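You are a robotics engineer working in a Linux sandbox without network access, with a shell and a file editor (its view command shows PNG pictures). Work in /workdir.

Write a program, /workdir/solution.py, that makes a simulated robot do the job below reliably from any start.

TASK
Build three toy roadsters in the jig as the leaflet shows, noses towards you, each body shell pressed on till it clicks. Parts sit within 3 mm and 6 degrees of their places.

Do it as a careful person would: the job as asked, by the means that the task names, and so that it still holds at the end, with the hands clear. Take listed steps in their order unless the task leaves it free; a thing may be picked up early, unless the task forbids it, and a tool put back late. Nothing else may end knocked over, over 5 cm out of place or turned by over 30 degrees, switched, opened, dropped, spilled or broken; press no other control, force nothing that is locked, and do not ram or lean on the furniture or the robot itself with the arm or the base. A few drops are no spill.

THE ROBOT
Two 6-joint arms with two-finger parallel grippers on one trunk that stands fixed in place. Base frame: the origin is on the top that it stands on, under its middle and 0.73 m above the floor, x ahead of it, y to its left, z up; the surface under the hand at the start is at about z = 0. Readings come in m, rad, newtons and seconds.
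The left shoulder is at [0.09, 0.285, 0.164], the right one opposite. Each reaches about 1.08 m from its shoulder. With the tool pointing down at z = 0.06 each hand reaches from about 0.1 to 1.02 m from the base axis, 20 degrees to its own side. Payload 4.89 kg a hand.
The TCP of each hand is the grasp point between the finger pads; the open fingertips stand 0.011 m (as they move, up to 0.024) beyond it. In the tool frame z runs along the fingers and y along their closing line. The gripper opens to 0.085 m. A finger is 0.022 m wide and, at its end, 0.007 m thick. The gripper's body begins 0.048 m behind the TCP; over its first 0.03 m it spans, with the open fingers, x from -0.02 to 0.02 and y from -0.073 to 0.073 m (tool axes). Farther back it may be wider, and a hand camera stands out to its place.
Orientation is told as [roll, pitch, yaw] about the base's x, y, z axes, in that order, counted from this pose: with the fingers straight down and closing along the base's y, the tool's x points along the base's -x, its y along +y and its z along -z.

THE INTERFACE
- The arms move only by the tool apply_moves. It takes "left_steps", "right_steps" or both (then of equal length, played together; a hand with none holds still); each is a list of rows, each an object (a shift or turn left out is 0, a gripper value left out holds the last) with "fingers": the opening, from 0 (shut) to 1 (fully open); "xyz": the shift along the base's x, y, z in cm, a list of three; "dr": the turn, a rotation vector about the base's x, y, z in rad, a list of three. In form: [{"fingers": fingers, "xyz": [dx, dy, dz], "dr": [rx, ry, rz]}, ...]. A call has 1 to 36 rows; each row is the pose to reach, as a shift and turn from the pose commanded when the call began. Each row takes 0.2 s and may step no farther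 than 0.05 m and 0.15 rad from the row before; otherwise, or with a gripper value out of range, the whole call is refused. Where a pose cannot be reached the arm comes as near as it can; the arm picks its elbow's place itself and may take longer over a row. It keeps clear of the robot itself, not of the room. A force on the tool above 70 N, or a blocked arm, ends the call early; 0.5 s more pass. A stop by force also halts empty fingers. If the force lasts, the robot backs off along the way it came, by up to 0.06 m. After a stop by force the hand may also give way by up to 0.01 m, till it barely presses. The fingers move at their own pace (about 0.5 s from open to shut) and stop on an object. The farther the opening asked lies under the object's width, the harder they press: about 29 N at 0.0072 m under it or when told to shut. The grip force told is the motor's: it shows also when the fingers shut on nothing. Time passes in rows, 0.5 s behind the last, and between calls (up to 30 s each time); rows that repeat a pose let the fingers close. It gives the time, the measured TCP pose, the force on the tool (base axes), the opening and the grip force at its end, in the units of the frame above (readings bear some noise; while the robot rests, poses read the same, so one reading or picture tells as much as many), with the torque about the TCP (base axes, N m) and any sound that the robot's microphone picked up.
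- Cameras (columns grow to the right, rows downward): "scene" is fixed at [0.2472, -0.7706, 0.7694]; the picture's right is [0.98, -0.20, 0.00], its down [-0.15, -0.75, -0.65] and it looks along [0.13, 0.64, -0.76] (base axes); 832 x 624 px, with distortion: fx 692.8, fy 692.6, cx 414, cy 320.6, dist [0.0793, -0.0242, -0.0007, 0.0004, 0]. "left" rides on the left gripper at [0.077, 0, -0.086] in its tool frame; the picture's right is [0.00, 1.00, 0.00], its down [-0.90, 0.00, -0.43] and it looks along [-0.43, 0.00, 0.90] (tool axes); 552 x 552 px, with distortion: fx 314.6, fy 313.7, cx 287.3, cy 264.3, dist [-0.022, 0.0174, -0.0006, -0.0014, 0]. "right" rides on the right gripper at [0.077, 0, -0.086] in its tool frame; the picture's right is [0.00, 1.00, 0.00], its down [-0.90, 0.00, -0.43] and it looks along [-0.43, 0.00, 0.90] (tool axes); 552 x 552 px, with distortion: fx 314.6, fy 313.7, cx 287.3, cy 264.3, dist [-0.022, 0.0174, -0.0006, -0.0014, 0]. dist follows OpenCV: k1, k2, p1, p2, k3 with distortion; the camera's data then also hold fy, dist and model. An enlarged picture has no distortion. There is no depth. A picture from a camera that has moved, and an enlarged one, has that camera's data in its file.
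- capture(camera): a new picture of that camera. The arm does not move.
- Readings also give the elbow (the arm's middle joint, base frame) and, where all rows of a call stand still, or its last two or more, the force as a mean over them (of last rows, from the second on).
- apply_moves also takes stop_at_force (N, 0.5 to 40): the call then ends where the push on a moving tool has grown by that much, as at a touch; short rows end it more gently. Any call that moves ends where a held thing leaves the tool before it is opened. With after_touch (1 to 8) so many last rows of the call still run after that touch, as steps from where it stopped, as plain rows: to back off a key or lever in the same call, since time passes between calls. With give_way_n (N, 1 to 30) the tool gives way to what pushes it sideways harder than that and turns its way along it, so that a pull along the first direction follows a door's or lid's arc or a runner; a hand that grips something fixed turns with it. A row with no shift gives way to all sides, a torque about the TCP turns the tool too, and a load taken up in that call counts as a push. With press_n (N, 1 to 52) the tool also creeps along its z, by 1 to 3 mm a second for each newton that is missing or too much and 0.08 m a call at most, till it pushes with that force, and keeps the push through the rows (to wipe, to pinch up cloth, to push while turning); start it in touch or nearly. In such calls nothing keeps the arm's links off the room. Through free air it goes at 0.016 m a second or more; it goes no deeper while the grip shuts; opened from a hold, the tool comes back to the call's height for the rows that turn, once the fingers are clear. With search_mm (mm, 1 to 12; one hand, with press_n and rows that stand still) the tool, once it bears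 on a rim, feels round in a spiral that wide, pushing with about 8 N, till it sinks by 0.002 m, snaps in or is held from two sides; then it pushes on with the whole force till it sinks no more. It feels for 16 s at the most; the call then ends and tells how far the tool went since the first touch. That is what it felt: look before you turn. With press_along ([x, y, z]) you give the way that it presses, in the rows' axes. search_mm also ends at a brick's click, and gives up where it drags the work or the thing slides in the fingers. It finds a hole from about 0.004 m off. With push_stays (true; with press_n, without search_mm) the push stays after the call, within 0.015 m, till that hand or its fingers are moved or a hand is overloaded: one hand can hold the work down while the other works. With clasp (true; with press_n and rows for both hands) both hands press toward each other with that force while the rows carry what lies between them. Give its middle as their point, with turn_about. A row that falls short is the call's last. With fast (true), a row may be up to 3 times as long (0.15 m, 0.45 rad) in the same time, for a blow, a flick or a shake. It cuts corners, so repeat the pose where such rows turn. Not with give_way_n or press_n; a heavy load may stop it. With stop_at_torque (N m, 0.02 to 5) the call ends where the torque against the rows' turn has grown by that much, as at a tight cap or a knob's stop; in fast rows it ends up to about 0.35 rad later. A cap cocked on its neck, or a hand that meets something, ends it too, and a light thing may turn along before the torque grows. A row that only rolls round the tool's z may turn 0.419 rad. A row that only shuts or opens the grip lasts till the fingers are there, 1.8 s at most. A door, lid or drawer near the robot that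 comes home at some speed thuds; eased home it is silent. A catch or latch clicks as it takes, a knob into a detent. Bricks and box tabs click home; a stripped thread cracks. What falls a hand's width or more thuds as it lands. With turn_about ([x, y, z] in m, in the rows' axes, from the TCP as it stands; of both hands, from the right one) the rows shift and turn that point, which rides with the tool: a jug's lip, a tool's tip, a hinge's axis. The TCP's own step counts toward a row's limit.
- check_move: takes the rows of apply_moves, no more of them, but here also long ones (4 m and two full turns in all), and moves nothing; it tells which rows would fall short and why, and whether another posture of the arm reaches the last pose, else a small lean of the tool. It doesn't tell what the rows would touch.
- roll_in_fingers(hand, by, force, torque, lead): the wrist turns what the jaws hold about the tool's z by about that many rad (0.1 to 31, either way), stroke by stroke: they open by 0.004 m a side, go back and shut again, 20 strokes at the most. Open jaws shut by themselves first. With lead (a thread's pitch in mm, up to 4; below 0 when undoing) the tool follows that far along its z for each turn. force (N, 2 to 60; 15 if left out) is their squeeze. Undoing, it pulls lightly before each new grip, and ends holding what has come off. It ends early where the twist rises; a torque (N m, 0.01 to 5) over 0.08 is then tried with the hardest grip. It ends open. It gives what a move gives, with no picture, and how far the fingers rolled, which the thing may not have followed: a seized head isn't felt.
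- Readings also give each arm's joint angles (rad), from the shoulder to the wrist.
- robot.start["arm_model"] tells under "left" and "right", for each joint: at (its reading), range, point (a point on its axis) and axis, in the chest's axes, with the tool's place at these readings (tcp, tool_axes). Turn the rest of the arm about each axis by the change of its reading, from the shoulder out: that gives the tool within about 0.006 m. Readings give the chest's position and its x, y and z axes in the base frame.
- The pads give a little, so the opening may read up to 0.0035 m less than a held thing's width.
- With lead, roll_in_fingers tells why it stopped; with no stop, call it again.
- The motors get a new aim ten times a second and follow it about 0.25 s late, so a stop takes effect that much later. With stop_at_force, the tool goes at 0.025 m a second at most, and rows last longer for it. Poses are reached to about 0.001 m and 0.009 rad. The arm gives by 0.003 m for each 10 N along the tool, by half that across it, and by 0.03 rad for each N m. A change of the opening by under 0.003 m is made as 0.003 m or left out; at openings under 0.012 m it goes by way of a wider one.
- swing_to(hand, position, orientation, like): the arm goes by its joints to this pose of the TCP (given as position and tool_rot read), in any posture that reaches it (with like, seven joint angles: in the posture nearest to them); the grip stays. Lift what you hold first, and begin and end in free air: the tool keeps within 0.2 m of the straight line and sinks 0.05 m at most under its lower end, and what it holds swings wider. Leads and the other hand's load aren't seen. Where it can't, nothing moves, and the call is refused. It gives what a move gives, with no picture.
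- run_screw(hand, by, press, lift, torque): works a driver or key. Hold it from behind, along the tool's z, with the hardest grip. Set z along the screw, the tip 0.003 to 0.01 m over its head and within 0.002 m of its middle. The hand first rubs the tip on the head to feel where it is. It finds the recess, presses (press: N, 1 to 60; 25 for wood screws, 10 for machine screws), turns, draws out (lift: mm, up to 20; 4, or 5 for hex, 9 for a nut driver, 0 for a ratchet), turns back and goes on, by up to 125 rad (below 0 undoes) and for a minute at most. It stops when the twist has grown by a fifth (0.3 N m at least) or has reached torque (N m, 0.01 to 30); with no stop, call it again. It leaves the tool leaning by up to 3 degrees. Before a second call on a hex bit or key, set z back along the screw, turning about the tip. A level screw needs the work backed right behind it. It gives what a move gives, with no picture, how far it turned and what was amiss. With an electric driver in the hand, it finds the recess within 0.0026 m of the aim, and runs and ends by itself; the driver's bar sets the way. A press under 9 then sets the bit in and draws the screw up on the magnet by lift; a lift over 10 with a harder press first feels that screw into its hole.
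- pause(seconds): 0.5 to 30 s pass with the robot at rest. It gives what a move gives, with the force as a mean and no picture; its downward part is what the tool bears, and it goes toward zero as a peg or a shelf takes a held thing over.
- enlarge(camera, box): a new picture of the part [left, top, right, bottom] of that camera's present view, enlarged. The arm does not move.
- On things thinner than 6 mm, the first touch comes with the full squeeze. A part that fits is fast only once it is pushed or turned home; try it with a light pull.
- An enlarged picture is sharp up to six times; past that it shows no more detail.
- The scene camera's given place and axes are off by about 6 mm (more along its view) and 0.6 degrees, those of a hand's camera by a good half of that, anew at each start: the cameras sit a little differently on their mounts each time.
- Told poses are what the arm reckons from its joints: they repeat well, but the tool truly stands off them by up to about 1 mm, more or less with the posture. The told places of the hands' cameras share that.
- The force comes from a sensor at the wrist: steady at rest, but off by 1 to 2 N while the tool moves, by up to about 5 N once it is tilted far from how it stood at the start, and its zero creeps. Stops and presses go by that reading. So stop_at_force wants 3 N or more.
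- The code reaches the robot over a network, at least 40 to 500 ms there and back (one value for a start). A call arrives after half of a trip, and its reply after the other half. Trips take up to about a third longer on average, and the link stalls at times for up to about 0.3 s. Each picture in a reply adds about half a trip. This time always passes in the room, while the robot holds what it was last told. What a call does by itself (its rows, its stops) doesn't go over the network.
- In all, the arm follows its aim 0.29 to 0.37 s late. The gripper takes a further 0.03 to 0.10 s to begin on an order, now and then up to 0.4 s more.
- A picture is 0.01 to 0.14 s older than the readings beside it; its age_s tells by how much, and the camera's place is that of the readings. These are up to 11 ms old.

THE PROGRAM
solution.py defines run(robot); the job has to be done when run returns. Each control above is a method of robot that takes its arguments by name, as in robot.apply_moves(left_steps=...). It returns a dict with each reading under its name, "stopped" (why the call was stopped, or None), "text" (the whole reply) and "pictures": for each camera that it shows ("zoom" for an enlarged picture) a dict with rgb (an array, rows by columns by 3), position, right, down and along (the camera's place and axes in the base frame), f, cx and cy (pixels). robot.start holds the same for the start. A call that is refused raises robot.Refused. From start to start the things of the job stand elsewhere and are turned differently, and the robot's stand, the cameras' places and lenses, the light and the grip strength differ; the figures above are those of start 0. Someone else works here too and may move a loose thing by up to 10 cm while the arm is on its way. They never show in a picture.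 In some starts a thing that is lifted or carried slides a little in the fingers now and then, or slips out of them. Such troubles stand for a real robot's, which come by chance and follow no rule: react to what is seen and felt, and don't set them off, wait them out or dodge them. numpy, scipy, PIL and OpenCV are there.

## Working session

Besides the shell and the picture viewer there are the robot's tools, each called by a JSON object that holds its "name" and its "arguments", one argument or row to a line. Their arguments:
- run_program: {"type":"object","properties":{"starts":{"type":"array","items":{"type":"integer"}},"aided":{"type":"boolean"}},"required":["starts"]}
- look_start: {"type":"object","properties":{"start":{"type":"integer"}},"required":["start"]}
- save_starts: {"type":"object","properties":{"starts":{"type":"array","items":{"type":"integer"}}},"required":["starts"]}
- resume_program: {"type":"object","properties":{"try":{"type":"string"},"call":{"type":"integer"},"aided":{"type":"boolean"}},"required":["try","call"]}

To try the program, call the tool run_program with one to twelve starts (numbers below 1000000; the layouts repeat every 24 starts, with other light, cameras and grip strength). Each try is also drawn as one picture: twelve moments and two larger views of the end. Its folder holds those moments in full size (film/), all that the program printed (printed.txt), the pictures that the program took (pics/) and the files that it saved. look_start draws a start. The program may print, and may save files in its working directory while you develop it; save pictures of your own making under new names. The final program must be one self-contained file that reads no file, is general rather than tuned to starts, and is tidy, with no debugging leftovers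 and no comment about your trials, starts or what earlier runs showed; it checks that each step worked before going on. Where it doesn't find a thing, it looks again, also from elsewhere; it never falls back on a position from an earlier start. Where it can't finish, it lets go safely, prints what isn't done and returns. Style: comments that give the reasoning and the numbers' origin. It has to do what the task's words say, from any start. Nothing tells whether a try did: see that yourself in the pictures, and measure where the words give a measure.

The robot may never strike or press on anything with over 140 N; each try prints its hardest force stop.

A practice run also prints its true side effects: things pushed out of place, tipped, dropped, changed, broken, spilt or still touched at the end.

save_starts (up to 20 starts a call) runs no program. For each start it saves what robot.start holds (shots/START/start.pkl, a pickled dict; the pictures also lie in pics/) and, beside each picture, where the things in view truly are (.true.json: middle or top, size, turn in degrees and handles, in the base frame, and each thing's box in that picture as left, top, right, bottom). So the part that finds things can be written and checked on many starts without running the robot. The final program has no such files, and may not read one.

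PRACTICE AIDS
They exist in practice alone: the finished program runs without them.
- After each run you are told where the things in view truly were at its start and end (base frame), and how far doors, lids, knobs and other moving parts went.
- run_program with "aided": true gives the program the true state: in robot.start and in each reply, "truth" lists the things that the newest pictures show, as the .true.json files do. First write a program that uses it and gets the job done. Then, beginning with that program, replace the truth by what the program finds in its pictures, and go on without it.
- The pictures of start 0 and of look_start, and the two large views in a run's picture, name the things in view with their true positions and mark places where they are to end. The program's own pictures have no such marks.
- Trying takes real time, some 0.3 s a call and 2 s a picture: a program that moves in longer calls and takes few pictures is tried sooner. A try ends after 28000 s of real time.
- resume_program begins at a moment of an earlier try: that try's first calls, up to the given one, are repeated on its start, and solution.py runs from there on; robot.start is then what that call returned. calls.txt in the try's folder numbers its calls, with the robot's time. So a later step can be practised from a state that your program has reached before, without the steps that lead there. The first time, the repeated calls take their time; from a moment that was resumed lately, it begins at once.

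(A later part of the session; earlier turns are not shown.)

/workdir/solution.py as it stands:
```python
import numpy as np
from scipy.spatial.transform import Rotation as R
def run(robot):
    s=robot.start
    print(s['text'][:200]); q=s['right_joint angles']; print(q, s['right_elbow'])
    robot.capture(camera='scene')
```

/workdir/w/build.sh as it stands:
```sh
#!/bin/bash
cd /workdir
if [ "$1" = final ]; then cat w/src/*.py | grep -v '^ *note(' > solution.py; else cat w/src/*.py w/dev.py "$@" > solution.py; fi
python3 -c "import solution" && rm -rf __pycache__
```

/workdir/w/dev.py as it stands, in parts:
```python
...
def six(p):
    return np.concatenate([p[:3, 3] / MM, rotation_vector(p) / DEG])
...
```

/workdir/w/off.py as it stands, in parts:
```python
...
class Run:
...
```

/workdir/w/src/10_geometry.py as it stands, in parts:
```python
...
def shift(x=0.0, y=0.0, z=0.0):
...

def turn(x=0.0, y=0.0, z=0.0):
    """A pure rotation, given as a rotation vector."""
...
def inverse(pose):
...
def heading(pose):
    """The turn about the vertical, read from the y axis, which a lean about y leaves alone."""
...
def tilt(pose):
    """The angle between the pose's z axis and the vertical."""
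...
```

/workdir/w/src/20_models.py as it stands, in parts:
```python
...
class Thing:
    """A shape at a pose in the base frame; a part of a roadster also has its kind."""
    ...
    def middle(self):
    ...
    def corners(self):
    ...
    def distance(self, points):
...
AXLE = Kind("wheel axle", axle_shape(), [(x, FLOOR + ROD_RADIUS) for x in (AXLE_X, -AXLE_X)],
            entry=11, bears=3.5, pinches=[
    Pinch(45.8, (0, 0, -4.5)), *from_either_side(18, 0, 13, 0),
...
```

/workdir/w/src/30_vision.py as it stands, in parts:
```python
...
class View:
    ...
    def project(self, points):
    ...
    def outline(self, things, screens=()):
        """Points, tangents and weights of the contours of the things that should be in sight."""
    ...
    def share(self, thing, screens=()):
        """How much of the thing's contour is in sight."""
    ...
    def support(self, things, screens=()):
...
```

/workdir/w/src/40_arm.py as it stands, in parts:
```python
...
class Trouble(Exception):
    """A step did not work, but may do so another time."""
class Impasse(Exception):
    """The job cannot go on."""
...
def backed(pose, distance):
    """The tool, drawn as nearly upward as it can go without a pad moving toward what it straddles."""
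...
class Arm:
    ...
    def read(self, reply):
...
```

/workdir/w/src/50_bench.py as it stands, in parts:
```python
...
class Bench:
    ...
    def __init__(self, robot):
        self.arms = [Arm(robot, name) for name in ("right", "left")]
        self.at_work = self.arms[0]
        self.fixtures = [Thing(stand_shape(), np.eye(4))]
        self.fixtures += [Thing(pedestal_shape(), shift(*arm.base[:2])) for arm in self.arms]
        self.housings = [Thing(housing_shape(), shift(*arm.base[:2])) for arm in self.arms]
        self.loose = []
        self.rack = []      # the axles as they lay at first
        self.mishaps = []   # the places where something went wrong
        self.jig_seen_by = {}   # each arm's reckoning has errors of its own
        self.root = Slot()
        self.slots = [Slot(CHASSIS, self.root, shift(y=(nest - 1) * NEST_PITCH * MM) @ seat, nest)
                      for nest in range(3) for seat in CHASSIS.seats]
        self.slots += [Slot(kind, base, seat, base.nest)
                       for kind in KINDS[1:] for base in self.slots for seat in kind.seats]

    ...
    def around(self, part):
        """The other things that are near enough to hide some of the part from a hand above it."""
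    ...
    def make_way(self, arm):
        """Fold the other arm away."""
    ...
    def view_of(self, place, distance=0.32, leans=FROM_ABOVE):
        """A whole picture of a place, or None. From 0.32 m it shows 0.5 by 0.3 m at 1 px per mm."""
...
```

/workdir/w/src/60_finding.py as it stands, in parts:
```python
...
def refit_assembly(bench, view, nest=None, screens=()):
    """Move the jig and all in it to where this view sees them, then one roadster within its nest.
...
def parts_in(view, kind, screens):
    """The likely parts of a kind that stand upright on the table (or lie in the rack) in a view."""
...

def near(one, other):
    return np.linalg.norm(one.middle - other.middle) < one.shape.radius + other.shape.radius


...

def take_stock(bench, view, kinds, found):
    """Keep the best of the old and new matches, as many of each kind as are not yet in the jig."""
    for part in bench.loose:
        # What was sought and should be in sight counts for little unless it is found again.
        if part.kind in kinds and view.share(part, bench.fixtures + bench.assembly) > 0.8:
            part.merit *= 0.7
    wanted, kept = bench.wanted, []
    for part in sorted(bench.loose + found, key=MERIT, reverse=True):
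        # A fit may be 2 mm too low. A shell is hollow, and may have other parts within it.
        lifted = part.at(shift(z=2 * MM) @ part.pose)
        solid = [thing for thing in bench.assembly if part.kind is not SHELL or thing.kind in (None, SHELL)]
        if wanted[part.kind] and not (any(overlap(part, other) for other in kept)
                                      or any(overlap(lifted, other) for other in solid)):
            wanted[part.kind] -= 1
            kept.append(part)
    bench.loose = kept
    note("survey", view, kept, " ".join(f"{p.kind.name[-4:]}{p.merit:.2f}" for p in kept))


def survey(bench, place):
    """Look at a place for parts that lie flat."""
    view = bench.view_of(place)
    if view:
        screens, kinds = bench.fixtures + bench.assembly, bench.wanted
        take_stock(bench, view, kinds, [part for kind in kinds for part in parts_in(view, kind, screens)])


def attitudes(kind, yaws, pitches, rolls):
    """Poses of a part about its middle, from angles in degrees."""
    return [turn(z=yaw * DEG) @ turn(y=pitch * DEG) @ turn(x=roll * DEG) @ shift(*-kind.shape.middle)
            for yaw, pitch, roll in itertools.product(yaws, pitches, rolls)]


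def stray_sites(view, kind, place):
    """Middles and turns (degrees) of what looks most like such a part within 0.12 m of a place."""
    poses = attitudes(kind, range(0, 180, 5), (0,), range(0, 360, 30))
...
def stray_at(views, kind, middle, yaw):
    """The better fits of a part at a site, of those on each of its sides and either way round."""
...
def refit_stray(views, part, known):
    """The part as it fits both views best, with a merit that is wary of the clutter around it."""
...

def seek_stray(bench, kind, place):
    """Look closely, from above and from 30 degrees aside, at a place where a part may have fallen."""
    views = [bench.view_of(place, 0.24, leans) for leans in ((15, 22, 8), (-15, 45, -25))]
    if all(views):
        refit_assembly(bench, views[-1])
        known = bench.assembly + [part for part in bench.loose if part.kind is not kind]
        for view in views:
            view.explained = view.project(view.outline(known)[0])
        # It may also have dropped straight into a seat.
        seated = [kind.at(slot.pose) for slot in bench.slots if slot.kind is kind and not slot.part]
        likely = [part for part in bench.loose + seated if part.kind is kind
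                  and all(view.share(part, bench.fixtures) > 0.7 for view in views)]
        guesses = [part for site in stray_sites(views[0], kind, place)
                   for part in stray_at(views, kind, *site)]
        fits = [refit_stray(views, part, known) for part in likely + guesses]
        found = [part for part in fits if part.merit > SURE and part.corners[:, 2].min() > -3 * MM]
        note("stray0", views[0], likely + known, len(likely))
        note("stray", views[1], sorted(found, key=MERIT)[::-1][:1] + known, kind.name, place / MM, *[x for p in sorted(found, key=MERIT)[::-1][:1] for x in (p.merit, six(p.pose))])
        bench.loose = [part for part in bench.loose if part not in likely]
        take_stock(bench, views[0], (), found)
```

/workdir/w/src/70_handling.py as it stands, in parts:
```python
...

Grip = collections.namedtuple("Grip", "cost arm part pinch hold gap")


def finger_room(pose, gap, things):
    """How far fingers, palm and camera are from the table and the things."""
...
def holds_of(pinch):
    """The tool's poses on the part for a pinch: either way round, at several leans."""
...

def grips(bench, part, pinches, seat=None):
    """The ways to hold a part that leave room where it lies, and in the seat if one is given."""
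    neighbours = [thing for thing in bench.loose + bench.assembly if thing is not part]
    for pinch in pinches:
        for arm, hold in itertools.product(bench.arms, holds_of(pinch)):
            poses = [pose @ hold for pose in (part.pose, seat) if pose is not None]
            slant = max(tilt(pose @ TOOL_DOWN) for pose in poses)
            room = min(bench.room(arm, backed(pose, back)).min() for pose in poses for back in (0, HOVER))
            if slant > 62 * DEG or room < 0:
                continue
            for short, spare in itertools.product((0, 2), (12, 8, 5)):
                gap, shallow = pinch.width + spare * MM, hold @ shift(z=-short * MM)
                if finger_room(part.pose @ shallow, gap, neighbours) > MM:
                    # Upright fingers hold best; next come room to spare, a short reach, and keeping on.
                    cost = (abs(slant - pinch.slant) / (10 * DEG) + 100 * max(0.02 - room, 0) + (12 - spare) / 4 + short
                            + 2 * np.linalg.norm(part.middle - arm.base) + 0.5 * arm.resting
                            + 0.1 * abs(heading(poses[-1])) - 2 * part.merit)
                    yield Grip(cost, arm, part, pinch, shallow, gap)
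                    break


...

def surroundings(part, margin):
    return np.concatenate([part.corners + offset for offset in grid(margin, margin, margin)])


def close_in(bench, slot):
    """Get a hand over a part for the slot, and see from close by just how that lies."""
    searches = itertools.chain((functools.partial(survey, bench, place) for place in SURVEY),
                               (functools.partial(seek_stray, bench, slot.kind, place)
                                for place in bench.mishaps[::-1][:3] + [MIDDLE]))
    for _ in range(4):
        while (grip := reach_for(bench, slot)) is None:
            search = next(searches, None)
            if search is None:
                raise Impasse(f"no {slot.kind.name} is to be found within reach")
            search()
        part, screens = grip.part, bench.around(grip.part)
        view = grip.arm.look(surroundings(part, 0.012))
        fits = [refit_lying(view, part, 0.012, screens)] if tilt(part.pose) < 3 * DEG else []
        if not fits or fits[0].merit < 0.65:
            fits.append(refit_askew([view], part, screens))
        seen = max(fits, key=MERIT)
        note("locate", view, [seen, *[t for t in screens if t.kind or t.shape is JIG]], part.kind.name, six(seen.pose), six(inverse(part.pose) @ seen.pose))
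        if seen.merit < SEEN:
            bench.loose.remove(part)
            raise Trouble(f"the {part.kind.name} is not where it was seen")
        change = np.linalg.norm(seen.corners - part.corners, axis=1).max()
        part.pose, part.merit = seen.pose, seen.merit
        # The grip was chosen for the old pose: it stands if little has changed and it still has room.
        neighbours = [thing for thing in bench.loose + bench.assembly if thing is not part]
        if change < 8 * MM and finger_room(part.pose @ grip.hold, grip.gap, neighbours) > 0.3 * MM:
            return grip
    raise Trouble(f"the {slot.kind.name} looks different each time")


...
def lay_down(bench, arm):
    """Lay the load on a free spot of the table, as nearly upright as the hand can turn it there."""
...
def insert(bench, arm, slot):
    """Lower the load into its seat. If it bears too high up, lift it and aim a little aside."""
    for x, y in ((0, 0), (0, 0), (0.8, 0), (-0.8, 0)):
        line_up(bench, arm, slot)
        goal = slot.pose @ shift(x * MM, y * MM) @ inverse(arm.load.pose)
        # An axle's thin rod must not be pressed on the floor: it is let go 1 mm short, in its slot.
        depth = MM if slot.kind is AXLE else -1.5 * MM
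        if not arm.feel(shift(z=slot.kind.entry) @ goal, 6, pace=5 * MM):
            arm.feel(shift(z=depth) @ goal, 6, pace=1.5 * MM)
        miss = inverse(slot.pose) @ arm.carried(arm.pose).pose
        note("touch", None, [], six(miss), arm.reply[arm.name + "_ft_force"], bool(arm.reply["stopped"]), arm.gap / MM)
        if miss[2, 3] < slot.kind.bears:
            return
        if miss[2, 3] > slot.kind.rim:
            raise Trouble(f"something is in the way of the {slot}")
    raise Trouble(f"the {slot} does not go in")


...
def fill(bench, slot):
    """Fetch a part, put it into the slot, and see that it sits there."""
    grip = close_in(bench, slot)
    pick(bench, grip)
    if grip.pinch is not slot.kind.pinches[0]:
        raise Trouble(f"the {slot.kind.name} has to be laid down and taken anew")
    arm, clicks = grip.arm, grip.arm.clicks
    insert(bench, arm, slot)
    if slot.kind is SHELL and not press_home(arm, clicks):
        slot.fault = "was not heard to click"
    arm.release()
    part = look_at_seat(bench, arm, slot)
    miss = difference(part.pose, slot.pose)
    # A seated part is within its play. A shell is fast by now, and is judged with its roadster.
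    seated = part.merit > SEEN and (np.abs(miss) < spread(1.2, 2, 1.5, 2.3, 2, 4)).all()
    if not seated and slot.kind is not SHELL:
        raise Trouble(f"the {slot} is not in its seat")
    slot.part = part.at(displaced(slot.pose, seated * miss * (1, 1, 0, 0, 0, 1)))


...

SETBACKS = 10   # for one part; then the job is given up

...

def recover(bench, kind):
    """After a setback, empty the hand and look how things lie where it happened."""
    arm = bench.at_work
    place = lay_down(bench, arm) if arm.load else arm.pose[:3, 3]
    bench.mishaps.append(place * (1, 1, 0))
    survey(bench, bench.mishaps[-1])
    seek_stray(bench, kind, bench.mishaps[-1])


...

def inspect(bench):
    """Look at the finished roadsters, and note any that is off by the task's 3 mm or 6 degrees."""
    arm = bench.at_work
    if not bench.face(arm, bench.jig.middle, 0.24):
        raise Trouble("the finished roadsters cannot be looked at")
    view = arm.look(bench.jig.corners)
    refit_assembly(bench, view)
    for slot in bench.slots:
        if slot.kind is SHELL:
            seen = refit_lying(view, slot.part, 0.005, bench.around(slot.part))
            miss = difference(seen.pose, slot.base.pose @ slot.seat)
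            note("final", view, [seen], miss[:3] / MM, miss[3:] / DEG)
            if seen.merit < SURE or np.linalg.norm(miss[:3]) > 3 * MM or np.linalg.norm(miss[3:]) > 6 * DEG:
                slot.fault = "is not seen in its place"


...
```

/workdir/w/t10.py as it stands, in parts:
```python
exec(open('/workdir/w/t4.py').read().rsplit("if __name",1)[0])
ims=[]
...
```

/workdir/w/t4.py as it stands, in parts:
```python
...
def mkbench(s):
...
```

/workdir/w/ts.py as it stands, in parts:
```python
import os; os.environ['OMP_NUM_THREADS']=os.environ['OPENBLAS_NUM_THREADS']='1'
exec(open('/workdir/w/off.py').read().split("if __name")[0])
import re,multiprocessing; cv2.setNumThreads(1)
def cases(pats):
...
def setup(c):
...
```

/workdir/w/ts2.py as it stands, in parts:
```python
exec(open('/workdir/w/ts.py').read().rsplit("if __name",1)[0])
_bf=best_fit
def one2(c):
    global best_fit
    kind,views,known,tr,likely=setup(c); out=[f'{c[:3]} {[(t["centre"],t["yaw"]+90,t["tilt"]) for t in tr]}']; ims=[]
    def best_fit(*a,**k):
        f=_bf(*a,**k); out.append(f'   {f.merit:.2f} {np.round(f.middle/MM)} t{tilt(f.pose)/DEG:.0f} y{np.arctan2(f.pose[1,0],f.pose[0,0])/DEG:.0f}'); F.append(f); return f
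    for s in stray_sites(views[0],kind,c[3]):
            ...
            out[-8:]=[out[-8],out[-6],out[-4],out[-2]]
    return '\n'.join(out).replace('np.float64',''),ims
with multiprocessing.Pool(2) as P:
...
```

```bash
cd /workdir; cat > w/ts3.py <<'E'
exec(open('/workdir/w/ts.py').read().rsplit("if __name",1)[0])
D=collections.defaultdict(list)
for c in cases(sys.argv[1:]):
    kind,views,known,tr,likely=setup(c); R=Run(c[0]); truth=(R.log[c[1]]['truth'] or [])+(R.log[c[1]-1]['truth'] or [])
    for p in known:
        if p.kind and abs(p.middle[0]-.282)<.04 and p.middle[2]>.016 and abs(p.middle[1]-known[0].middle[1])<.1:
            scr=[o for o in known if o is not p and near(o,p)]
            if min(v.share(p,scr) for v in views)>.5:
                d=min([np.linalg.norm(p.middle-t['centre']) for t in truth if p.kind.name in t['name']],default=1)
                D[p.kind.name,d<.002].append((round(max(v.support([p],scr) for v in views),2),c[0][9:],c[1]))
for k,v in D.items(): v.sort(); print(k,len(v),str(v[:7] if k[1] else v[-7:]).replace('np.float64',''),'med',v[len(v)//2][0])
E
python3 w/ts3.py '014*'
```

```text
('chassis', np.True_) 65 [((0.08), '8', 288), ((0.27), '8', 199), ((0.4), '12', 195), ((0.4), '12', 205), ((0.41), '12', 241), ((0.43), '12', 263), ((0.45), '12', 173)] med 0.68
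('wheel axle', np.True_) 85 [((0.13), '8', 327), ((0.2), '8', 303), ((0.22), '8', 263), ((0.22), '8', 278), ((0.25), '8', 288), ((0.26), '8', 288), ((0.27), '8', 199)] med 0.7
('wheel axle', np.False_) 6 [((0.1), '4', 154), ((0.1), '4', 162), ((0.1), '4', 175), ((0.54), '13', 159), ((0.6), '13', 103), ((0.76), '4', 110)] med 0.54
('seat tub', np.True_) 6 [((0.31), '8', 288), ((0.38), '8', 199), ((0.45), '8', 224), ((0.68), '13', 193), ((0.73), '13', 193), ((0.75), '8', 199)] med 0.68
('chassis', np.False_) 5 [((0.15), '4', 154), ((0.15), '4', 162), ((0.3), '4', 175), ((0.57), '4', 100), ((0.58), '4', 110)] med 0.3
```

```bash
cd /workdir; cat > /tmp/e5.py <<'E'
import sys,re; sys.path.insert(0,'/workdir/w'); from ed import *
cut('60','def seek_stray',None,'''def find_strays(bench, views, kind, place):
    """Note the parts of a kind that two views of a place show, however they lie."""
    known = bench.assembly + [part for part in bench.loose if part.kind is not kind]
    for view in views:
        view.explained = view.project(view.outline(known)[0])
    # A part may also have dropped straight into a seat.
    seated = [kind.at(slot.pose) for slot in bench.slots
              if slot.kind is kind and slot.base.part and not slot.part]
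    likely = [part for part in bench.loose + seated
              if part.kind is kind and all(view.share(part, bench.fixtures) > 0.7 for view in views)]
    guesses = [part for site in stray_sites(views[0], kind, place) for part in stray_at(views, kind, *site)]
    fits = [refit_stray(views, part, known) for part in likely + guesses]
    found = [part for part in fits if part.merit > SURE and part.corners[:, 2].min() > -3 * MM]
    note("stray0", views[0], likely + known, len(likely))
    note("stray", views[1], sorted(found, key=MERIT)[::-1][:1] + known, kind.name, place / MM, *[x for p in sorted(found, key=MERIT)[::-1][:1] for x in (p.merit, six(p.pose))])
    bench.loose = [part for part in bench.loose if part not in likely]
    take_stock(bench, found)


def recount(bench, views):
    """Empty the slots whose parts have been knocked out: those keep a support of 0.3 at most."""
    for slot in bench.slots:
        if slot.part:
            screens = bench.around(slot.part)
            if not slot.base.part or all(view.share(slot.part, screens) > 0.5
                                         and view.support([slot.part], screens) < 0.33 for view in views):
                note("KNOCKED", views[0], [slot.part], slot)
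                print(f"The {slot} has been knocked out of its seat.")
                slot.part = None


def seek_strays(bench, kind, place):
    """Look closely, from above and from 30 degrees aside, at a place where a part may have fallen."""
    views = [bench.view_of(place, 0.24, leans) for leans in ((15, 22, 8), (-15, 45, -25))]
    if all(views):
        refit_assembly(bench, views[-1])
        find_strays(bench, views, kind, place)
        recount(bench, views)
        for other in bench.wanted - collections.Counter(part.kind for part in bench.loose):
            if other is not kind:
                find_strays(bench, views, other, place)
''')
cut('60','def take_stock','    wanted, kept','''def take_stock(bench, found):
    """Keep the best of the old and new matches, as many of each kind as are not yet in the jig."""
''')
cut('60','    note("survey"','def attitudes','''

def survey(bench, place):
    """Look at a place for parts that lie flat."""
    view = bench.view_of(place)
    if view:
        screens = bench.fixtures + bench.assembly
        for part in bench.loose:
            # What should be found again counts for little if it is not.
            if lies_flat(part) and view.share(part, screens) > 0.8:
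                part.merit *= 0.7
        take_stock(bench, [part for kind in bench.wanted for part in parts_in(view, kind, screens)])
        note("survey", view, bench.loose, " ".join(f"{p.kind.name[-4:]}{p.merit:.2f}" for p in bench.loose))


''')
sub('60','def near(one','''def lies_flat(part):
    """Whether the part stands upright on the table or in the rack."""
    return tilt(part.pose) < 3 * DEG and part.corners[:, 2].min() < (RACK_FLOOR + 3) * MM


def near(one''')
cut('70','def grips','def surroundings','''def grips(bench, part, seat=None):
    """The ways to hold a part that leave room where it lies: to put it into a seat, or else any."""
    neighbours = [thing for thing in bench.loose + bench.assembly if thing is not part]
    pinches, leeways = (part.kind.pinches, LEEWAYS) if seat is None else (part.kind.pinches[:1], LEEWAYS[:6])
    for pinch in pinches:
        for arm, hold in itertools.product(bench.arms, holds_of(pinch)):
            poses = [pose @ hold for pose in (part.pose, seat) if pose is not None]
            slant = max(tilt(pose @ TOOL_DOWN) for pose in poses)
            room = min(bench.room(arm, backed(pose, back)).min() for pose in poses for back in (0, HOVER))
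            if slant > 62 * DEG or room < 0:
                continue
            for aside, short, spare in leeways:
                gap, eased = pinch.width + spare * MM, hold @ shift(aside * MM, 0, -short * MM)
                if finger_room(part.pose @ eased, gap, neighbours) > MM:
                    # The right slant counts most; then room to spare, a short reach, and keeping on.
                    cost = (abs(slant - pinch.slant) / (10 * DEG) + 100 * max(0.02 - room, 0)
                            + abs(aside) / 3 + short + (12 - spare) / 4
                            + 2 * np.linalg.norm(part.middle - arm.base) + 0.5 * arm.resting
                            + 0.1 * abs(heading(poses[-1])) - 2 * part.merit)
                    yield Grip(cost, arm, part, pinch, eased, gap)
                    break


def reach_for(bench, slot):
    """Bring a hand over the part that is best taken for the slot; gives the grip, or None.

    Whatever has fallen on the jig comes first, since it is in the way.
    """
    fallen = [part for part in bench.loose if bench.jig.distance(part.corners * (1, 1, 0)).min() < MM]
    fitting = [part for part in bench.loose if part.kind is slot.kind]
    for parts, seat in (([part for part in fallen if part in fitting], slot.pose), (fallen, None),
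                        (fitting, slot.pose), (fitting, None)):
        options = [grip for part in parts for grip in grips(bench, part, seat)]
        note("NOGRIP", None, [], *[six(p.pose) for p in parts]) if parts and seat is None and not options else 0
        for grip in sorted(options, key=lambda grip: grip.cost)[:10]:
            bench.make_way(grip.arm)
            pose = grip.part.pose @ grip.hold
            note("grip", None, [], grip.arm.name, grip.cost, "pinch", grip.part.kind.pinches.index(grip.pinch), six(inverse(grip.pinch.frame) @ grip.hold @ TOOL_DOWN)[3:], grip.gap / MM, six(grip.part.pose))
            if bench.go(grip.arm, backed(pose, HOVER), gap=grip.gap, onward=[pose]):
                return grip
    return None


''')
sub('70','''
Grip = coll''','''# In a tight place the fingers may go aside, stop short, and open less beyond the part's width (mm).
LEEWAYS = list(itertools.product((0, 7, -7), (0, 2, 3.5, 5), (12, 8, 5)))

Grip = coll''')
sub('70','functools.partial(seek_stray,','functools.partial(seek_strays,')
sub('70','if miss[2, 3] > slot.kind.rim:','if miss[2, 3] > min(slot.kind.entry, 13 * MM):    # no rim of a seat stands higher')
sub('70','''it is let go 1 mm short, in its slot.
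        depth = MM if''','''it is let go 2 mm short, in its slot.
        depth = 2 * MM if''')
sub('20','entry=11, bears=3.5','entry=11, bears=4')
sub('70','''    """Fetch a part, put it into the slot, and see that it sits there."""''','''    """Fetch a part, put it into the slot, and see that it sits there.

    A part that cannot be put in the way it had to be taken stays in the hand, to be laid down.
    """''')
sub('70','''        raise Trouble(f"the {slot.kind.name} has to be laid down and taken anew")''','''        return''')
cut('70','def recover','def inspect','''def tidy_up(bench, kind):
    """Empty the hand, and look how things lie where it was emptied or where something went wrong."""
    if bench.at_work.load:
        bench.unseen.append(lay_down(bench, bench.at_work))
    while bench.unseen:
        bench.mishaps.append(bench.unseen.pop())
        survey(bench, bench.mishaps[-1])
        seek_strays(bench, kind, bench.mishaps[-1])


def build(bench):
    """Fill the slots in the leaflet's order."""
    attempts = collections.Counter()
    while slot := next((slot for slot in bench.slots if not slot.part), None):
        if attempts[slot] == ATTEMPTS:
            raise Impasse(f"the {slot} failed {ATTEMPTS} times")
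        attempts[slot] += 1
        try:
            tidy_up(bench, slot.kind)
            fill(bench, slot)
        except Trouble as trouble:
            note("TROUBLE", None, [], slot, trouble)
            print(f"Trying again: {trouble}.")
            bench.unseen.append(bench.at_work.pose[:3, 3] * (1, 1, 0))


''')
sub('70','SETBACKS = 10   #','ATTEMPTS = 12   #')
sub('50','''        self.mishaps = []   # the places where something went wrong
''','''        self.unseen = []    # places where something went wrong and that are yet to be looked at
        self.mishaps = []   # those that have been
''')
E
python3 /tmp/e5.py; cat > w/sabotage.py <<'E'


_follow = Arm.follow
_RNG = []
_DROPS = collections.Counter()
def _follow2(self, poses, gap=None, **options):
    if not _RNG: _RNG.append(np.random.default_rng(int(self.lens['rgb'].sum())))
    rng = _RNG[0]
    if (self.load and not options and np.linalg.norm((poses[-1] - self.aim)[:2, 3]) > .05 and self.width == self.load.kind.pinches[0].width
            and abs(poses[-1][0, 3] - .282) < .05 and poses[-1][2, 3] > .07 and _DROPS[self.load.kind] < 2 and rng.random() < (.2 if self.load.kind is AXLE else .35)):
        _DROPS[self.load.kind] += 1
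        n = min(len(poses), 34)
        k = int(rng.integers(max(3, n - 10), max(4, n - 1)))
        rows = (poses + [poses[-1]] * 2)[:k + 1]
        steps = self.steps(rows)
        steps[self.name + '_steps'][-1]['fingers'] = (self.width + .02) / .085
        self.read(self.robot.apply_moves(**steps))
        self.aim = self.pose
        note("SABOTAGE", None, [], self.load.kind.name, six(self.pose)[:3])
        return _follow(self, [self.aim] * 3, self.width - .008)
    return _follow(self, poses, gap, **options)
Arm.follow = _follow2
E
w/build.sh w/sabotage.py; cat > w/t9.py <<'E'
exec(open('/workdir/w/t4.py').read().rsplit("if __name",1)[0])
for kind in KINDS:
  for roll in (180,90):
    if kind is AXLE and roll==180: continue
    b=mkbench(10); b.root.part=Thing(JIG,shift(.282,-.031)); t=time.time()
    pose=shift(.3,.2)@turn(z=.5)@turn(x=roll*DEG); b.loose=[p for p in b.loose if p.kind is not CHASSIS]
    p=kind.at(shift(z=-kind.at(pose).corners[:,2].min())@pose)
    g=min(grips(b,p),key=lambda g:g.cost); arm=g.arm; arm.aim=arm.pose=p.pose@g.hold; arm.load=kind.at(inverse(g.hold)); arm.width=arm.gap=g.pinch.width
    print(kind.name,roll,arm.name,kind.pinches.index(g.pinch),round(tilt(arm.aim@TOOL_DOWN)/DEG),round(time.time()-t),end=' ')
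    arm.reaches=lambda r:True
    def fo(poses,gap=None,**k): arm.aim=arm.pose=poses[-1]
    arm.follow=fo
    def note(*a): print(*a[3:],round(time.time()-t))
    lay_down(b,arm)
E
python3 w/t9.py
```

```text
chassis 180 left 1 57 0 [ 280.    210.     46.64  -84.18  -21.49 -129.63] 65.99999999999999 hand 57.000000000000014 0
chassis 90 left 2 0 1 [280.   210.    10.43   6.1   42.47 158.5 ] 29.99999999999999 hand 59.99999999999999 1
wheel axle 90 left 1 0 1 [310.   210.    18.84  29.79  -4.28 -15.98] 29.99999999999999 hand 59.99999999999999 1
seat tub 180 left 1 57 0 [ 310.    210.     36.85  -84.18  -21.49 -129.63] 65.99999999999999 hand 57.000000000000014 0
seat tub 90 left 2 0 0 [310.   180.    11.85  29.79  -4.28 -15.98] 29.99999999999999 hand 59.99999999999999 0
body shell 180 left 1 57 0 [ 280.    210.     50.84  -77.    -19.66 -133.37] 59.99999999999998 hand 63.000000000000014 0
body shell 90 left 2 0 0 [280.   210.    11.35   6.1   42.47 158.5 ] 29.99999999999999 hand 59.99999999999999 0
```

{"name": "run_program", "arguments": {
  "starts": [4,8,10,12,15,17,18,22],
  "aided": true
}}

```text
start 4: the program ran to its end; ended at 1046 s after 426 calls; force stops 0; side effects: none; picture: runs/016_start4/film.png
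truly, at the start (base frame, m): roadster chassis middle [0.272, 0.26, 0.007], turned -93.0 degrees; wheel axle middle [0.486, 0.345, 0.013], turned -18.0 degrees; wheel axle middle [0.476, 0.314, 0.013], turned -18.0 degrees; seat tub middle [0.438, -0.124, 0.013], turned 10.0 degrees; roadster chassis middle [0.179, 0.331, 0.007], turned -76.0 degrees; wheel axle middle [0.466, 0.284, 0.013], turned -18.0 degrees; wheel axle middle [0.456, 0.253, 0.013], turned -18.0 degrees; seat tub middle [0.365, -0.167, 0.013], turned 28.0 degrees; roadster chassis middle [0.233, 0.433, 0.007], turned -77.0 degrees; wheel axle middle [0.446, 0.223, 0.013], turned -18.0 degrees; wheel axle middle [0.436, 0.192, 0.013], turned -18.0 degrees; seat tub middle [0.373, -0.314, 0.013], turned -93.0 degrees; body shell middle [0.147, -0.095, 0.015], turned -99.0 degrees; body shell middle [0.193, -0.295, 0.015], turned -93.0 degrees; roadster leaflet middle [0.598, -0.223, 0.133], turned -97.0 degrees; axle rack middle [0.461, 0.269, 0.004], turned -108.0 degrees
truly, at the end (base frame, m): roadster chassis middle [0.281, -0.018, 0.021], turned -90.0 degrees; wheel axle middle [0.25, 0.157, 0.018], turned -90.0 degrees; wheel axle middle [0.316, 0.157, 0.018], turned -90.0 degrees; seat tub middle [0.282, 0.158, 0.03], turned -90.0 degrees; wheel axle middle [0.248, 0.069, 0.018], turned -91.0 degrees; wheel axle middle [0.316, -0.018, 0.018], turned -90.0 degrees; seat tub middle [0.281, 0.07, 0.03], turned -91.0 degrees; roadster chassis middle [0.281, 0.07, 0.021], turned 89.0 degrees; wheel axle middle [0.25, -0.018, 0.018], turned -90.0 degrees; wheel axle middle [0.314, 0.069, 0.018], turned 89.0 degrees; seat tub middle [0.283, -0.017, 0.03], turned -90.0 degrees; body shell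 middle [0.281, -0.018, 0.031], turned -90.0 degrees; body shell middle [0.281, 0.069, 0.03], turned -91.0 degrees; body shell middle [0.282, 0.157, 0.031], turned -90.0 degrees
Trying again: the chassis slipped out of the fingers.
Trying again: the chassis slipped out of the fingers.
Trying again: the fingers did not get hold of the chassis as planned.
Trying again: the wheel axle slipped out of the fingers.
Trying again: the wheel axle slipped out of the fingers.
Trying again: the body shell slipped out of the fingers.
Not done: the body shell of roadster 2 was not heard to click.
END 1046s sim, 1799s real

start 8: the program ran to its end; ended at 1074 s after 352 calls; force stops 0; side effects: none; picture: runs/016_start8/film.png
truly, at the start (base frame, m): roadster chassis middle [0.16, 0.254, 0.007], turned -72.0 degrees; wheel axle middle [0.485, 0.312, 0.013], turned 19.0 degrees; wheel axle middle [0.495, 0.281, 0.013], turned 19.0 degrees; seat tub middle [0.37, -0.089, 0.013], turned -34.0 degrees; roadster chassis middle [0.332, 0.273, 0.007], turned -131.0 degrees; wheel axle middle [0.505, 0.251, 0.013], turned 19.0 degrees; wheel axle middle [0.516, 0.221, 0.013], turned 19.0 degrees; seat tub middle [0.351, -0.222, 0.013], turned -26.0 degrees; roadster chassis middle [0.39, 0.434, 0.007], turned -107.0 degrees; wheel axle middle [0.526, 0.191, 0.013], turned 19.0 degrees; wheel axle middle [0.537, 0.16, 0.013], turned 19.0 degrees; body shell middle [0.228, -0.126, 0.015], turned -78.0 degrees; body shell middle [0.24, -0.2, 0.015], turned -92.0 degrees; body shell middle [0.246, -0.271, 0.015], turned -88.0 degrees; roadster leaflet middle [0.564, -0.249, 0.133], turned -99.0 degrees; axle rack middle [0.511, 0.236, 0.004], turned -71.0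 degrees
truly, at the end (base frame, m): roadster chassis middle [0.281, 0.158, 0.021], turned -90.0 degrees; wheel axle middle [0.248, -0.019, 0.018], turned -90.0 degrees; wheel axle middle [0.314, 0.07, 0.018], turned -90.0 degrees; seat tub middle [0.37, -0.089, 0.013], turned -34.0 degrees; roadster chassis middle [0.281, 0.07, 0.021], turned -90.0 degrees; wheel axle middle [0.559, -0.013, 0.009], turned -139.0 degrees; wheel axle middle [0.314, -0.019, 0.018], turned -90.0 degrees; seat tub middle [0.351, -0.222, 0.013], turned -26.0 degrees; roadster chassis middle [0.281, -0.019, 0.021], turned -90.0 degrees; wheel axle middle [0.248, 0.07, 0.018], turned -90.0 degrees; wheel axle middle [0.315, 0.158, 0.018], turned -90.0 degrees; seat tub middle [0.194, -0.371, 0.013], turned -123.0 degrees; body shell middle [0.228, -0.126, 0.015], turned -78.0 degrees; body shell middle [0.24, -0.2, 0.015], turned -92.0 degrees; body shell middle [0.246, -0.271, 0.015], turned -88.0 degrees
Trying again: the fingers did not get hold of the chassis as planned.
Trying again: the chassis slipped out of the fingers.
Trying again: the chassis slipped out of the fingers.
Trying again: the wheel axle slipped out of the fingers.
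Trying again: the wheel axle slipped out of the fingers.
Stopped: no wheel axle is to be found within reach.
Not done: the wheel axle of roadster 3 is not in; the seat tub of roadster 1 is not in; the seat tub of roadster 2 is not in; the seat tub of roadster 3 is not in; the body shell of roadster 1 is not in; the body shell of roadster 2 is not in; the body shell of roadster 3 is not in.
END 1074s sim, 2046s real

start 10: the program ran to its end; ended at 1035 s after 419 calls; force stops 0; side effects: none; picture: runs/016_start10/film.png
truly, at the start (base frame, m): roadster chassis middle [0.183, 0.161, 0.007], turned -103.0 degrees; wheel axle middle [0.422, 0.332, 0.013], turned -6.0 degrees; wheel axle middle [0.418, 0.3, 0.013], turned -6.0 degrees; seat tub middle [0.347, -0.232, 0.013], turned -1.0 degrees; roadster chassis middle [0.291, 0.249, 0.007], turned -88.0 degrees; wheel axle middle [0.414, 0.268, 0.013], turned -6.0 degrees; wheel axle middle [0.411, 0.236, 0.013], turned -6.0 degrees; seat tub middle [0.372, -0.397, 0.013], turned 23.0 degrees; roadster chassis middle [0.258, 0.349, 0.007], turned -78.0 degrees; wheel axle middle [0.407, 0.204, 0.013], turned -6.0 degrees; wheel axle middle [0.404, 0.173, 0.013], turned -6.0 degrees; seat tub middle [0.34, -0.497, 0.013], turned -76.0 degrees; body shell middle [0.192, -0.226, 0.015], turned -77.0 degrees; body shell middle [0.26, -0.306, 0.015], turned -89.0 degrees; body shell middle [0.262, -0.384, 0.015], turned -87.0 degrees; roadster leaflet middle [0.571, -0.365, 0.133], turned -103.0 degrees
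truly, at the end (base frame, m): roadster chassis middle [0.281, -0.031, 0.021], turned -90.0 degrees; wheel axle middle [0.249, -0.031, 0.018], turned -90.0 degrees; wheel axle middle [0.249, -0.119, 0.018], turned -91.0 degrees; seat tub middle [0.283, 0.057, 0.03], turned -90.0 degrees; wheel axle middle [0.316, -0.031, 0.018], turned -90.0 degrees; wheel axle middle [0.315, -0.12, 0.018], turned 91.0 degrees; seat tub middle [0.282, -0.119, 0.03], turned -90.0 degrees; wheel axle middle [0.316, 0.057, 0.018], turned -90.0 degrees; wheel axle middle [0.25, 0.058, 0.018], turned -90.0 degrees; seat tub middle [0.283, -0.031, 0.03], turned -90.0 degrees; body shell middle [0.281, -0.119, 0.031], turned -90.0 degrees; body shell middle [0.281, -0.031, 0.031], turned -90.0 degrees; body shell middle [0.282, 0.057, 0.031], turned -90.0 degrees
Trying again: the chassis slipped out of the fingers.
Trying again: the wheel axle slipped out of the fingers.
Trying again: the wheel axle slipped out of the fingers.
Trying again: the seat tub slipped out of the fingers.
Trying again: the body shell slipped out of the fingers.
Three roadsters stand in the jig.
END 1035s sim, 1806s real

start 12: the program ran to its end; ended at 1029 s after 440 calls; force stops 0; side effects: none; picture: runs/016_start12/film.png
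truly, at the start (base frame, m): wheel axle middle [0.374, 0.328, 0.013], turned 15.0 degrees; wheel axle middle [0.382, 0.297, 0.013], turned 15.0 degrees; seat tub middle [0.326, -0.253, 0.013], turned -19.0 degrees; roadster chassis middle [0.121, 0.228, 0.007], turned -91.0 degrees; wheel axle middle [0.39, 0.266, 0.013], turned 15.0 degrees; wheel axle middle [0.399, 0.235, 0.013], turned 15.0 degrees; seat tub middle [0.405, -0.381, 0.013], turned -5.0 degrees; roadster chassis middle [0.198, 0.308, 0.007], turned -106.0 degrees; wheel axle middle [0.407, 0.204, 0.013], turned 15.0 degrees; wheel axle middle [0.415, 0.173, 0.013], turned 15.0 degrees; body shell middle [0.212, -0.212, 0.015], turned -97.0 degrees; body shell middle [0.186, -0.292, 0.015], turned -78.0 degrees; body shell middle [0.239, -0.384, 0.015], turned -88.0 degrees; roadster leaflet middle [0.567, -0.333, 0.133], turned -88.0 degrees; axle rack middle [0.394, 0.251, 0.004], turned -75.0 degrees
truly, at the end (base frame, m): wheel axle middle [0.315, -0.119, 0.018], turned -90.0 degrees; wheel axle middle [0.249, -0.119, 0.018], turned -90.0 degrees; seat tub middle [0.282, -0.03, 0.03], turned -90.0 degrees; roadster chassis middle [0.281, -0.03, 0.021], turned -90.0 degrees; wheel axle middle [0.249, -0.03, 0.018], turned -90.0 degrees; wheel axle middle [0.315, -0.029, 0.018], turned -90.0 degrees; seat tub middle [0.282, -0.119, 0.03], turned -90.0 degrees; wheel axle middle [0.315, 0.058, 0.018], turned -90.0 degrees; wheel axle middle [0.249, 0.058, 0.018], turned -90.0 degrees; seat tub middle [0.283, 0.058, 0.03], turned -90.0 degrees; body shell middle [0.281, -0.119, 0.031], turned -90.0 degrees; body shell middle [0.281, -0.03, 0.031], turned -90.0 degrees; body shell middle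 [0.282, 0.058, 0.031], turned -90.0 degrees
Trying again: the chassis slipped out of the fingers.
Trying again: the chassis slipped out of the fingers.
Trying again: the seat tub slipped out of the fingers.
Trying again: the seat tub slipped out of the fingers.
Trying again: the fingers met something beside the seat tub.
Trying again: the fingers met something beside the seat tub.
Trying again: the body shell is not where it was seen.
Three roadsters stand in the jig.
END 1029s sim, 2070s real

start 15: the program ran to its end; ended at 1225 s after 461 calls; force stops 0; side effects: none; picture: runs/016_start15/film.png
truly, at the start (base frame, m): wheel axle middle [0.394, 0.335, 0.013], turned 1.0 degrees; wheel axle middle [0.394, 0.303, 0.013], turned 1.0 degrees; seat tub middle [0.415, -0.186, 0.013], turned 13.0 degrees; roadster chassis middle [0.236, 0.241, 0.007], turned -91.0 degrees; wheel axle middle [0.395, 0.271, 0.013], turned 1.0 degrees; wheel axle middle [0.395, 0.239, 0.013], turned 1.0 degrees; seat tub middle [0.442, -0.311, 0.013], turned 24.0 degrees; wheel axle middle [0.396, 0.207, 0.013], turned 1.0 degrees; wheel axle middle [0.396, 0.175, 0.013], turned 1.0 degrees; seat tub middle [0.334, -0.479, 0.013], turned -61.0 degrees; body shell middle [0.258, -0.226, 0.015], turned -78.0 degrees; body shell middle [0.258, -0.303, 0.015], turned -94.0 degrees; body shell middle [0.187, -0.384, 0.015], turned -92.0 degrees; roadster leaflet middle [0.609, -0.378, 0.133], turned -84.0 degrees; axle rack middle [0.395, 0.256, 0.004], turned -89.0 degrees
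truly, at the end (base frame, m): roadster chassis middle [0.281, -0.118, 0.021], turned -90.0 degrees; wheel axle middle [0.316, -0.117, 0.018], turned -90.0 degrees; wheel axle middle [0.249, -0.118, 0.018], turned -90.0 degrees; seat tub middle [0.283, -0.031, 0.03], turned -90.0 degrees; wheel axle middle [0.25, -0.031, 0.018], turned -89.0 degrees; wheel axle middle [0.316, -0.031, 0.018], turned -89.0 degrees; seat tub middle [0.282, -0.117, 0.03], turned -90.0 degrees; roadster chassis middle [0.281, -0.031, 0.021], turned -90.0 degrees; wheel axle middle [0.25, 0.058, 0.018], turned -90.0 degrees; wheel axle middle [0.316, 0.057, 0.018], turned -90.0 degrees; seat tub middle [0.283, 0.058, 0.03], turned -90.0 degrees; body shell middle [0.281, -0.118, 0.031], turned -90.0 degrees; body shell middle [0.281, -0.031, 0.031], turned -90.0 degrees; body shell middle [0.282, 0.057, 0.031], turned -90.0 degrees
Trying again: the chassis slipped out of the fingers.
Trying again: the chassis slipped out of the fingers.
Trying again: the seat tub slipped out of the fingers.
Trying again: the seat tub slipped out of the fingers.
Three roadsters stand in the jig.
END 1225s sim, 2362s real

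start 17: the program ran to its end; ended at 1235 s after 496 calls; force stops 0; side effects: none; picture: runs/016_start17/film.png
truly, at the start (base frame, m): roadster chassis middle [0.258, 0.264, 0.007], turned -74.0 degrees; wheel axle middle [0.437, 0.393, 0.013], turned -27.0 degrees; wheel axle middle [0.423, 0.364, 0.013], turned -27.0 degrees; seat tub middle [0.37, -0.139, 0.013], turned 8.0 degrees; wheel axle middle [0.408, 0.336, 0.013], turned -27.0 degrees; wheel axle middle [0.393, 0.307, 0.013], turned -27.0 degrees; seat tub middle [0.365, -0.249, 0.013], turned 5.0 degrees; roadster chassis middle [0.248, 0.426, 0.007], turned -57.0 degrees; wheel axle middle [0.379, 0.279, 0.013], turned -27.0 degrees; wheel axle middle [0.364, 0.25, 0.013], turned -27.0 degrees; seat tub middle [0.128, -0.289, 0.013], turned -97.0 degrees; body shell middle [0.225, -0.122, 0.015], turned -95.0 degrees; body shell middle [0.248, -0.208, 0.015], turned -97.0 degrees; body shell middle [0.243, -0.289, 0.015], turned -94.0 degrees; roadster leaflet middle [0.56, -0.242, 0.133], turned -73.0 degrees; axle rack middle [0.401, 0.322, 0.004], turned -117.0 degrees
truly, at the end (base frame, m): wheel axle middle [0.316, 0.069, 0.018], turned -89.0 degrees; wheel axle middle [0.316, 0.158, 0.018], turned -91.0 degrees; seat tub middle [0.282, -0.019, 0.03], turned -90.0 degrees; wheel axle middle [0.249, 0.158, 0.018], turned -90.0 degrees; wheel axle middle [0.249, -0.019, 0.018], turned -90.0 degrees; seat tub middle [0.282, 0.07, 0.03], turned -90.0 degrees; roadster chassis middle [0.282, 0.07, 0.021], turned -90.0 degrees; wheel axle middle [0.25, 0.07, 0.018], turned 90.0 degrees; wheel axle middle [0.315, -0.019, 0.018], turned -92.0 degrees; seat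 tub middle [0.283, 0.158, 0.03], turned -90.0 degrees; body shell middle [0.281, -0.018, 0.031], turned -90.0 degrees; body shell middle [0.282, 0.07, 0.031], turned -90.0 degrees; body shell middle [0.282, 0.158, 0.031], turned -90.0 degrees
Trying again: the chassis slipped out of the fingers.
Trying again: the chassis slipped out of the fingers.
Trying again: the wheel axle slipped out of the fingers.
Trying again: the seat tub slipped out of the fingers.
Trying again: the seat tub slipped out of the fingers.
Trying again: the body shell slipped out of the fingers.
Three roadsters stand in the jig.
END 1235s sim, 2368s real

start 18: the program ran to its end; ended at 1447 s after 502 calls; force stops 0; side effects: none; picture: runs/016_start18/film.png
truly, at the start (base frame, m): roadster chassis middle [0.179, 0.135, 0.007], turned -63.0 degrees; wheel axle middle [0.364, 0.324, 0.013], turned 11.0 degrees; wheel axle middle [0.37, 0.293, 0.013], turned 11.0 degrees; seat tub middle [0.389, -0.156, 0.013], turned -24.0 degrees; roadster chassis middle [0.256, 0.244, 0.007], turned -87.0 degrees; wheel axle middle [0.376, 0.261, 0.013], turned 11.0 degrees; wheel axle middle [0.382, 0.23, 0.013], turned 11.0 degrees; seat tub middle [0.374, -0.353, 0.013], turned -24.0 degrees; roadster chassis middle [0.214, 0.309, 0.007], turned -86.0 degrees; wheel axle middle [0.388, 0.198, 0.013], turned 11.0 degrees; wheel axle middle [0.394, 0.167, 0.013], turned 11.0 degrees; seat tub middle [0.325, -0.48, 0.013], turned -106.0 degrees; body shell middle [0.144, -0.187, 0.015], turned -106.0 degrees; body shell middle [0.269, -0.272, 0.015], turned -85.0 degrees; body shell middle [0.256, -0.35, 0.015], turned -77.0 degrees; roadster leaflet middle [0.558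, -0.283, 0.133], turned -91.0 degrees
truly, at the end (base frame, m): wheel axle middle [0.315, -0.118, 0.018], turned -90.0 degrees; wheel axle middle [0.25, -0.03, 0.018], turned -90.0 degrees; seat tub middle [0.282, -0.03, 0.03], turned -90.0 degrees; roadster chassis middle [0.281, -0.03, 0.021], turned -90.0 degrees; wheel axle middle [0.316, 0.059, 0.018], turned -90.0 degrees; wheel axle middle [0.25, 0.058, 0.018], turned -90.0 degrees; seat tub middle [0.282, -0.118, 0.03], turned -90.0 degrees; wheel axle middle [0.25, -0.117, 0.018], turned -89.0 degrees; wheel axle middle [0.316, -0.03, 0.018], turned -90.0 degrees; seat tub middle [0.282, 0.059, 0.03], turned -90.0 degrees; body shell middle [0.281, -0.118, 0.031], turned -90.0 degrees; body shell middle [0.281, 0.058, 0.031], turned -90.0 degrees; body shell middle [0.281, -0.03, 0.031], turned -90.0 degrees
Trying again: the chassis slipped out of the fingers.
Trying again: the chassis is not where it was seen.
Trying again: the chassis slipped out of the fingers.
Trying again: the fingers did not get hold of the chassis as planned.
Trying again: the seat tub slipped out of the fingers.
Trying again: the body shell slipped out of the fingers.
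Trying again: the body shell is not where it was seen.
Three roadsters stand in the jig.
END 1446s sim, 2701s real

start 22: the program ran to its end; ended at 1003 s after 244 calls; force stops 0; side effects: none; picture: runs/016_start22/film.png
truly, at the start (base frame, m): roadster chassis middle [0.146, 0.206, 0.007], turned -98.0 degrees; wheel axle middle [0.423, 0.375, 0.013], turned -4.0 degrees; wheel axle middle [0.42, 0.343, 0.013], turned -4.0 degrees; seat tub middle [0.395, -0.141, 0.013], turned -32.0 degrees; roadster chassis middle [0.293, 0.209, 0.007], turned -107.0 degrees; wheel axle middle [0.418, 0.311, 0.013], turned -4.0 degrees; wheel axle middle [0.415, 0.279, 0.013], turned -4.0 degrees; seat tub middle [0.409, -0.306, 0.013], turned -26.0 degrees; roadster chassis middle [0.201, 0.37, 0.007], turned -121.0 degrees; wheel axle middle [0.413, 0.247, 0.013], turned -4.0 degrees; wheel axle middle [0.41, 0.215, 0.013], turned -4.0 degrees; seat tub middle [0.362, -0.424, 0.013], turned -112.0 degrees; body shell middle [0.248, -0.173, 0.015], turned -104.0 degrees; body shell middle [0.258, -0.253, 0.015], turned -94.0 degrees; body shell middle [0.242, -0.325, 0.015], turned -90.0 degrees; roadster leaflet middle [0.587, -0.257, 0.133], turned -90.0 degrees
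truly, at the end (base frame, m): roadster chassis middle [0.281, 0.019, 0.021], turned -90.0 degrees; wheel axle middle [0.423, 0.375, 0.013], turned -4.0 degrees; wheel axle middle [0.42, 0.343, 0.013], turned -4.0 degrees; seat tub middle [0.395, -0.141, 0.013], turned -32.0 degrees; roadster chassis middle [0.281, -0.069, 0.021], turned -90.0 degrees; wheel axle middle [0.415, 0.279, 0.013], turned -4.0 degrees; seat tub middle [0.409, -0.306, 0.013], turned -26.0 degrees; roadster chassis middle [0.27, 0.167, 0.011], turned -90.0 degrees; wheel axle middle [0.413, 0.247, 0.013], turned -4.0 degrees; wheel axle middle [0.41, 0.215, 0.013], turned -4.0 degrees; seat tub middle [0.362, -0.424, 0.013], turned -112.0 degrees; body shell middle [0.248, -0.173, 0.015], turned -104.0 degrees; body shell middle [0.258, -0.253, 0.015], turned -94.0 degrees; body shell middle [0.242, -0.325, 0.015], turned -90.0 degrees
Trying again: the chassis slipped out of the fingers.
Trying again: the chassis slipped out of the fingers.
Trying again: the chassis slipped out of the fingers.
Stopped: no chassis is to be found within reach.
Not done: the chassis of roadster 3 is not in; the wheel axle of roadster 1 is not in; the wheel axle of roadster 1 is not in; the wheel axle of roadster 2 is not in; the wheel axle of roadster 2 is not in; the wheel axle of roadster 3 is not in; the wheel axle of roadster 3 is not in; the seat tub of roadster 1 is not in; the seat tub of roadster 2 is not in; the seat tub of roadster 3 is not in; the body shell of roadster 1 is not in; the body shell of roadster 2 is not in; the body shell of roadster 3 is not in.
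END 1003s sim, 2130s real
```

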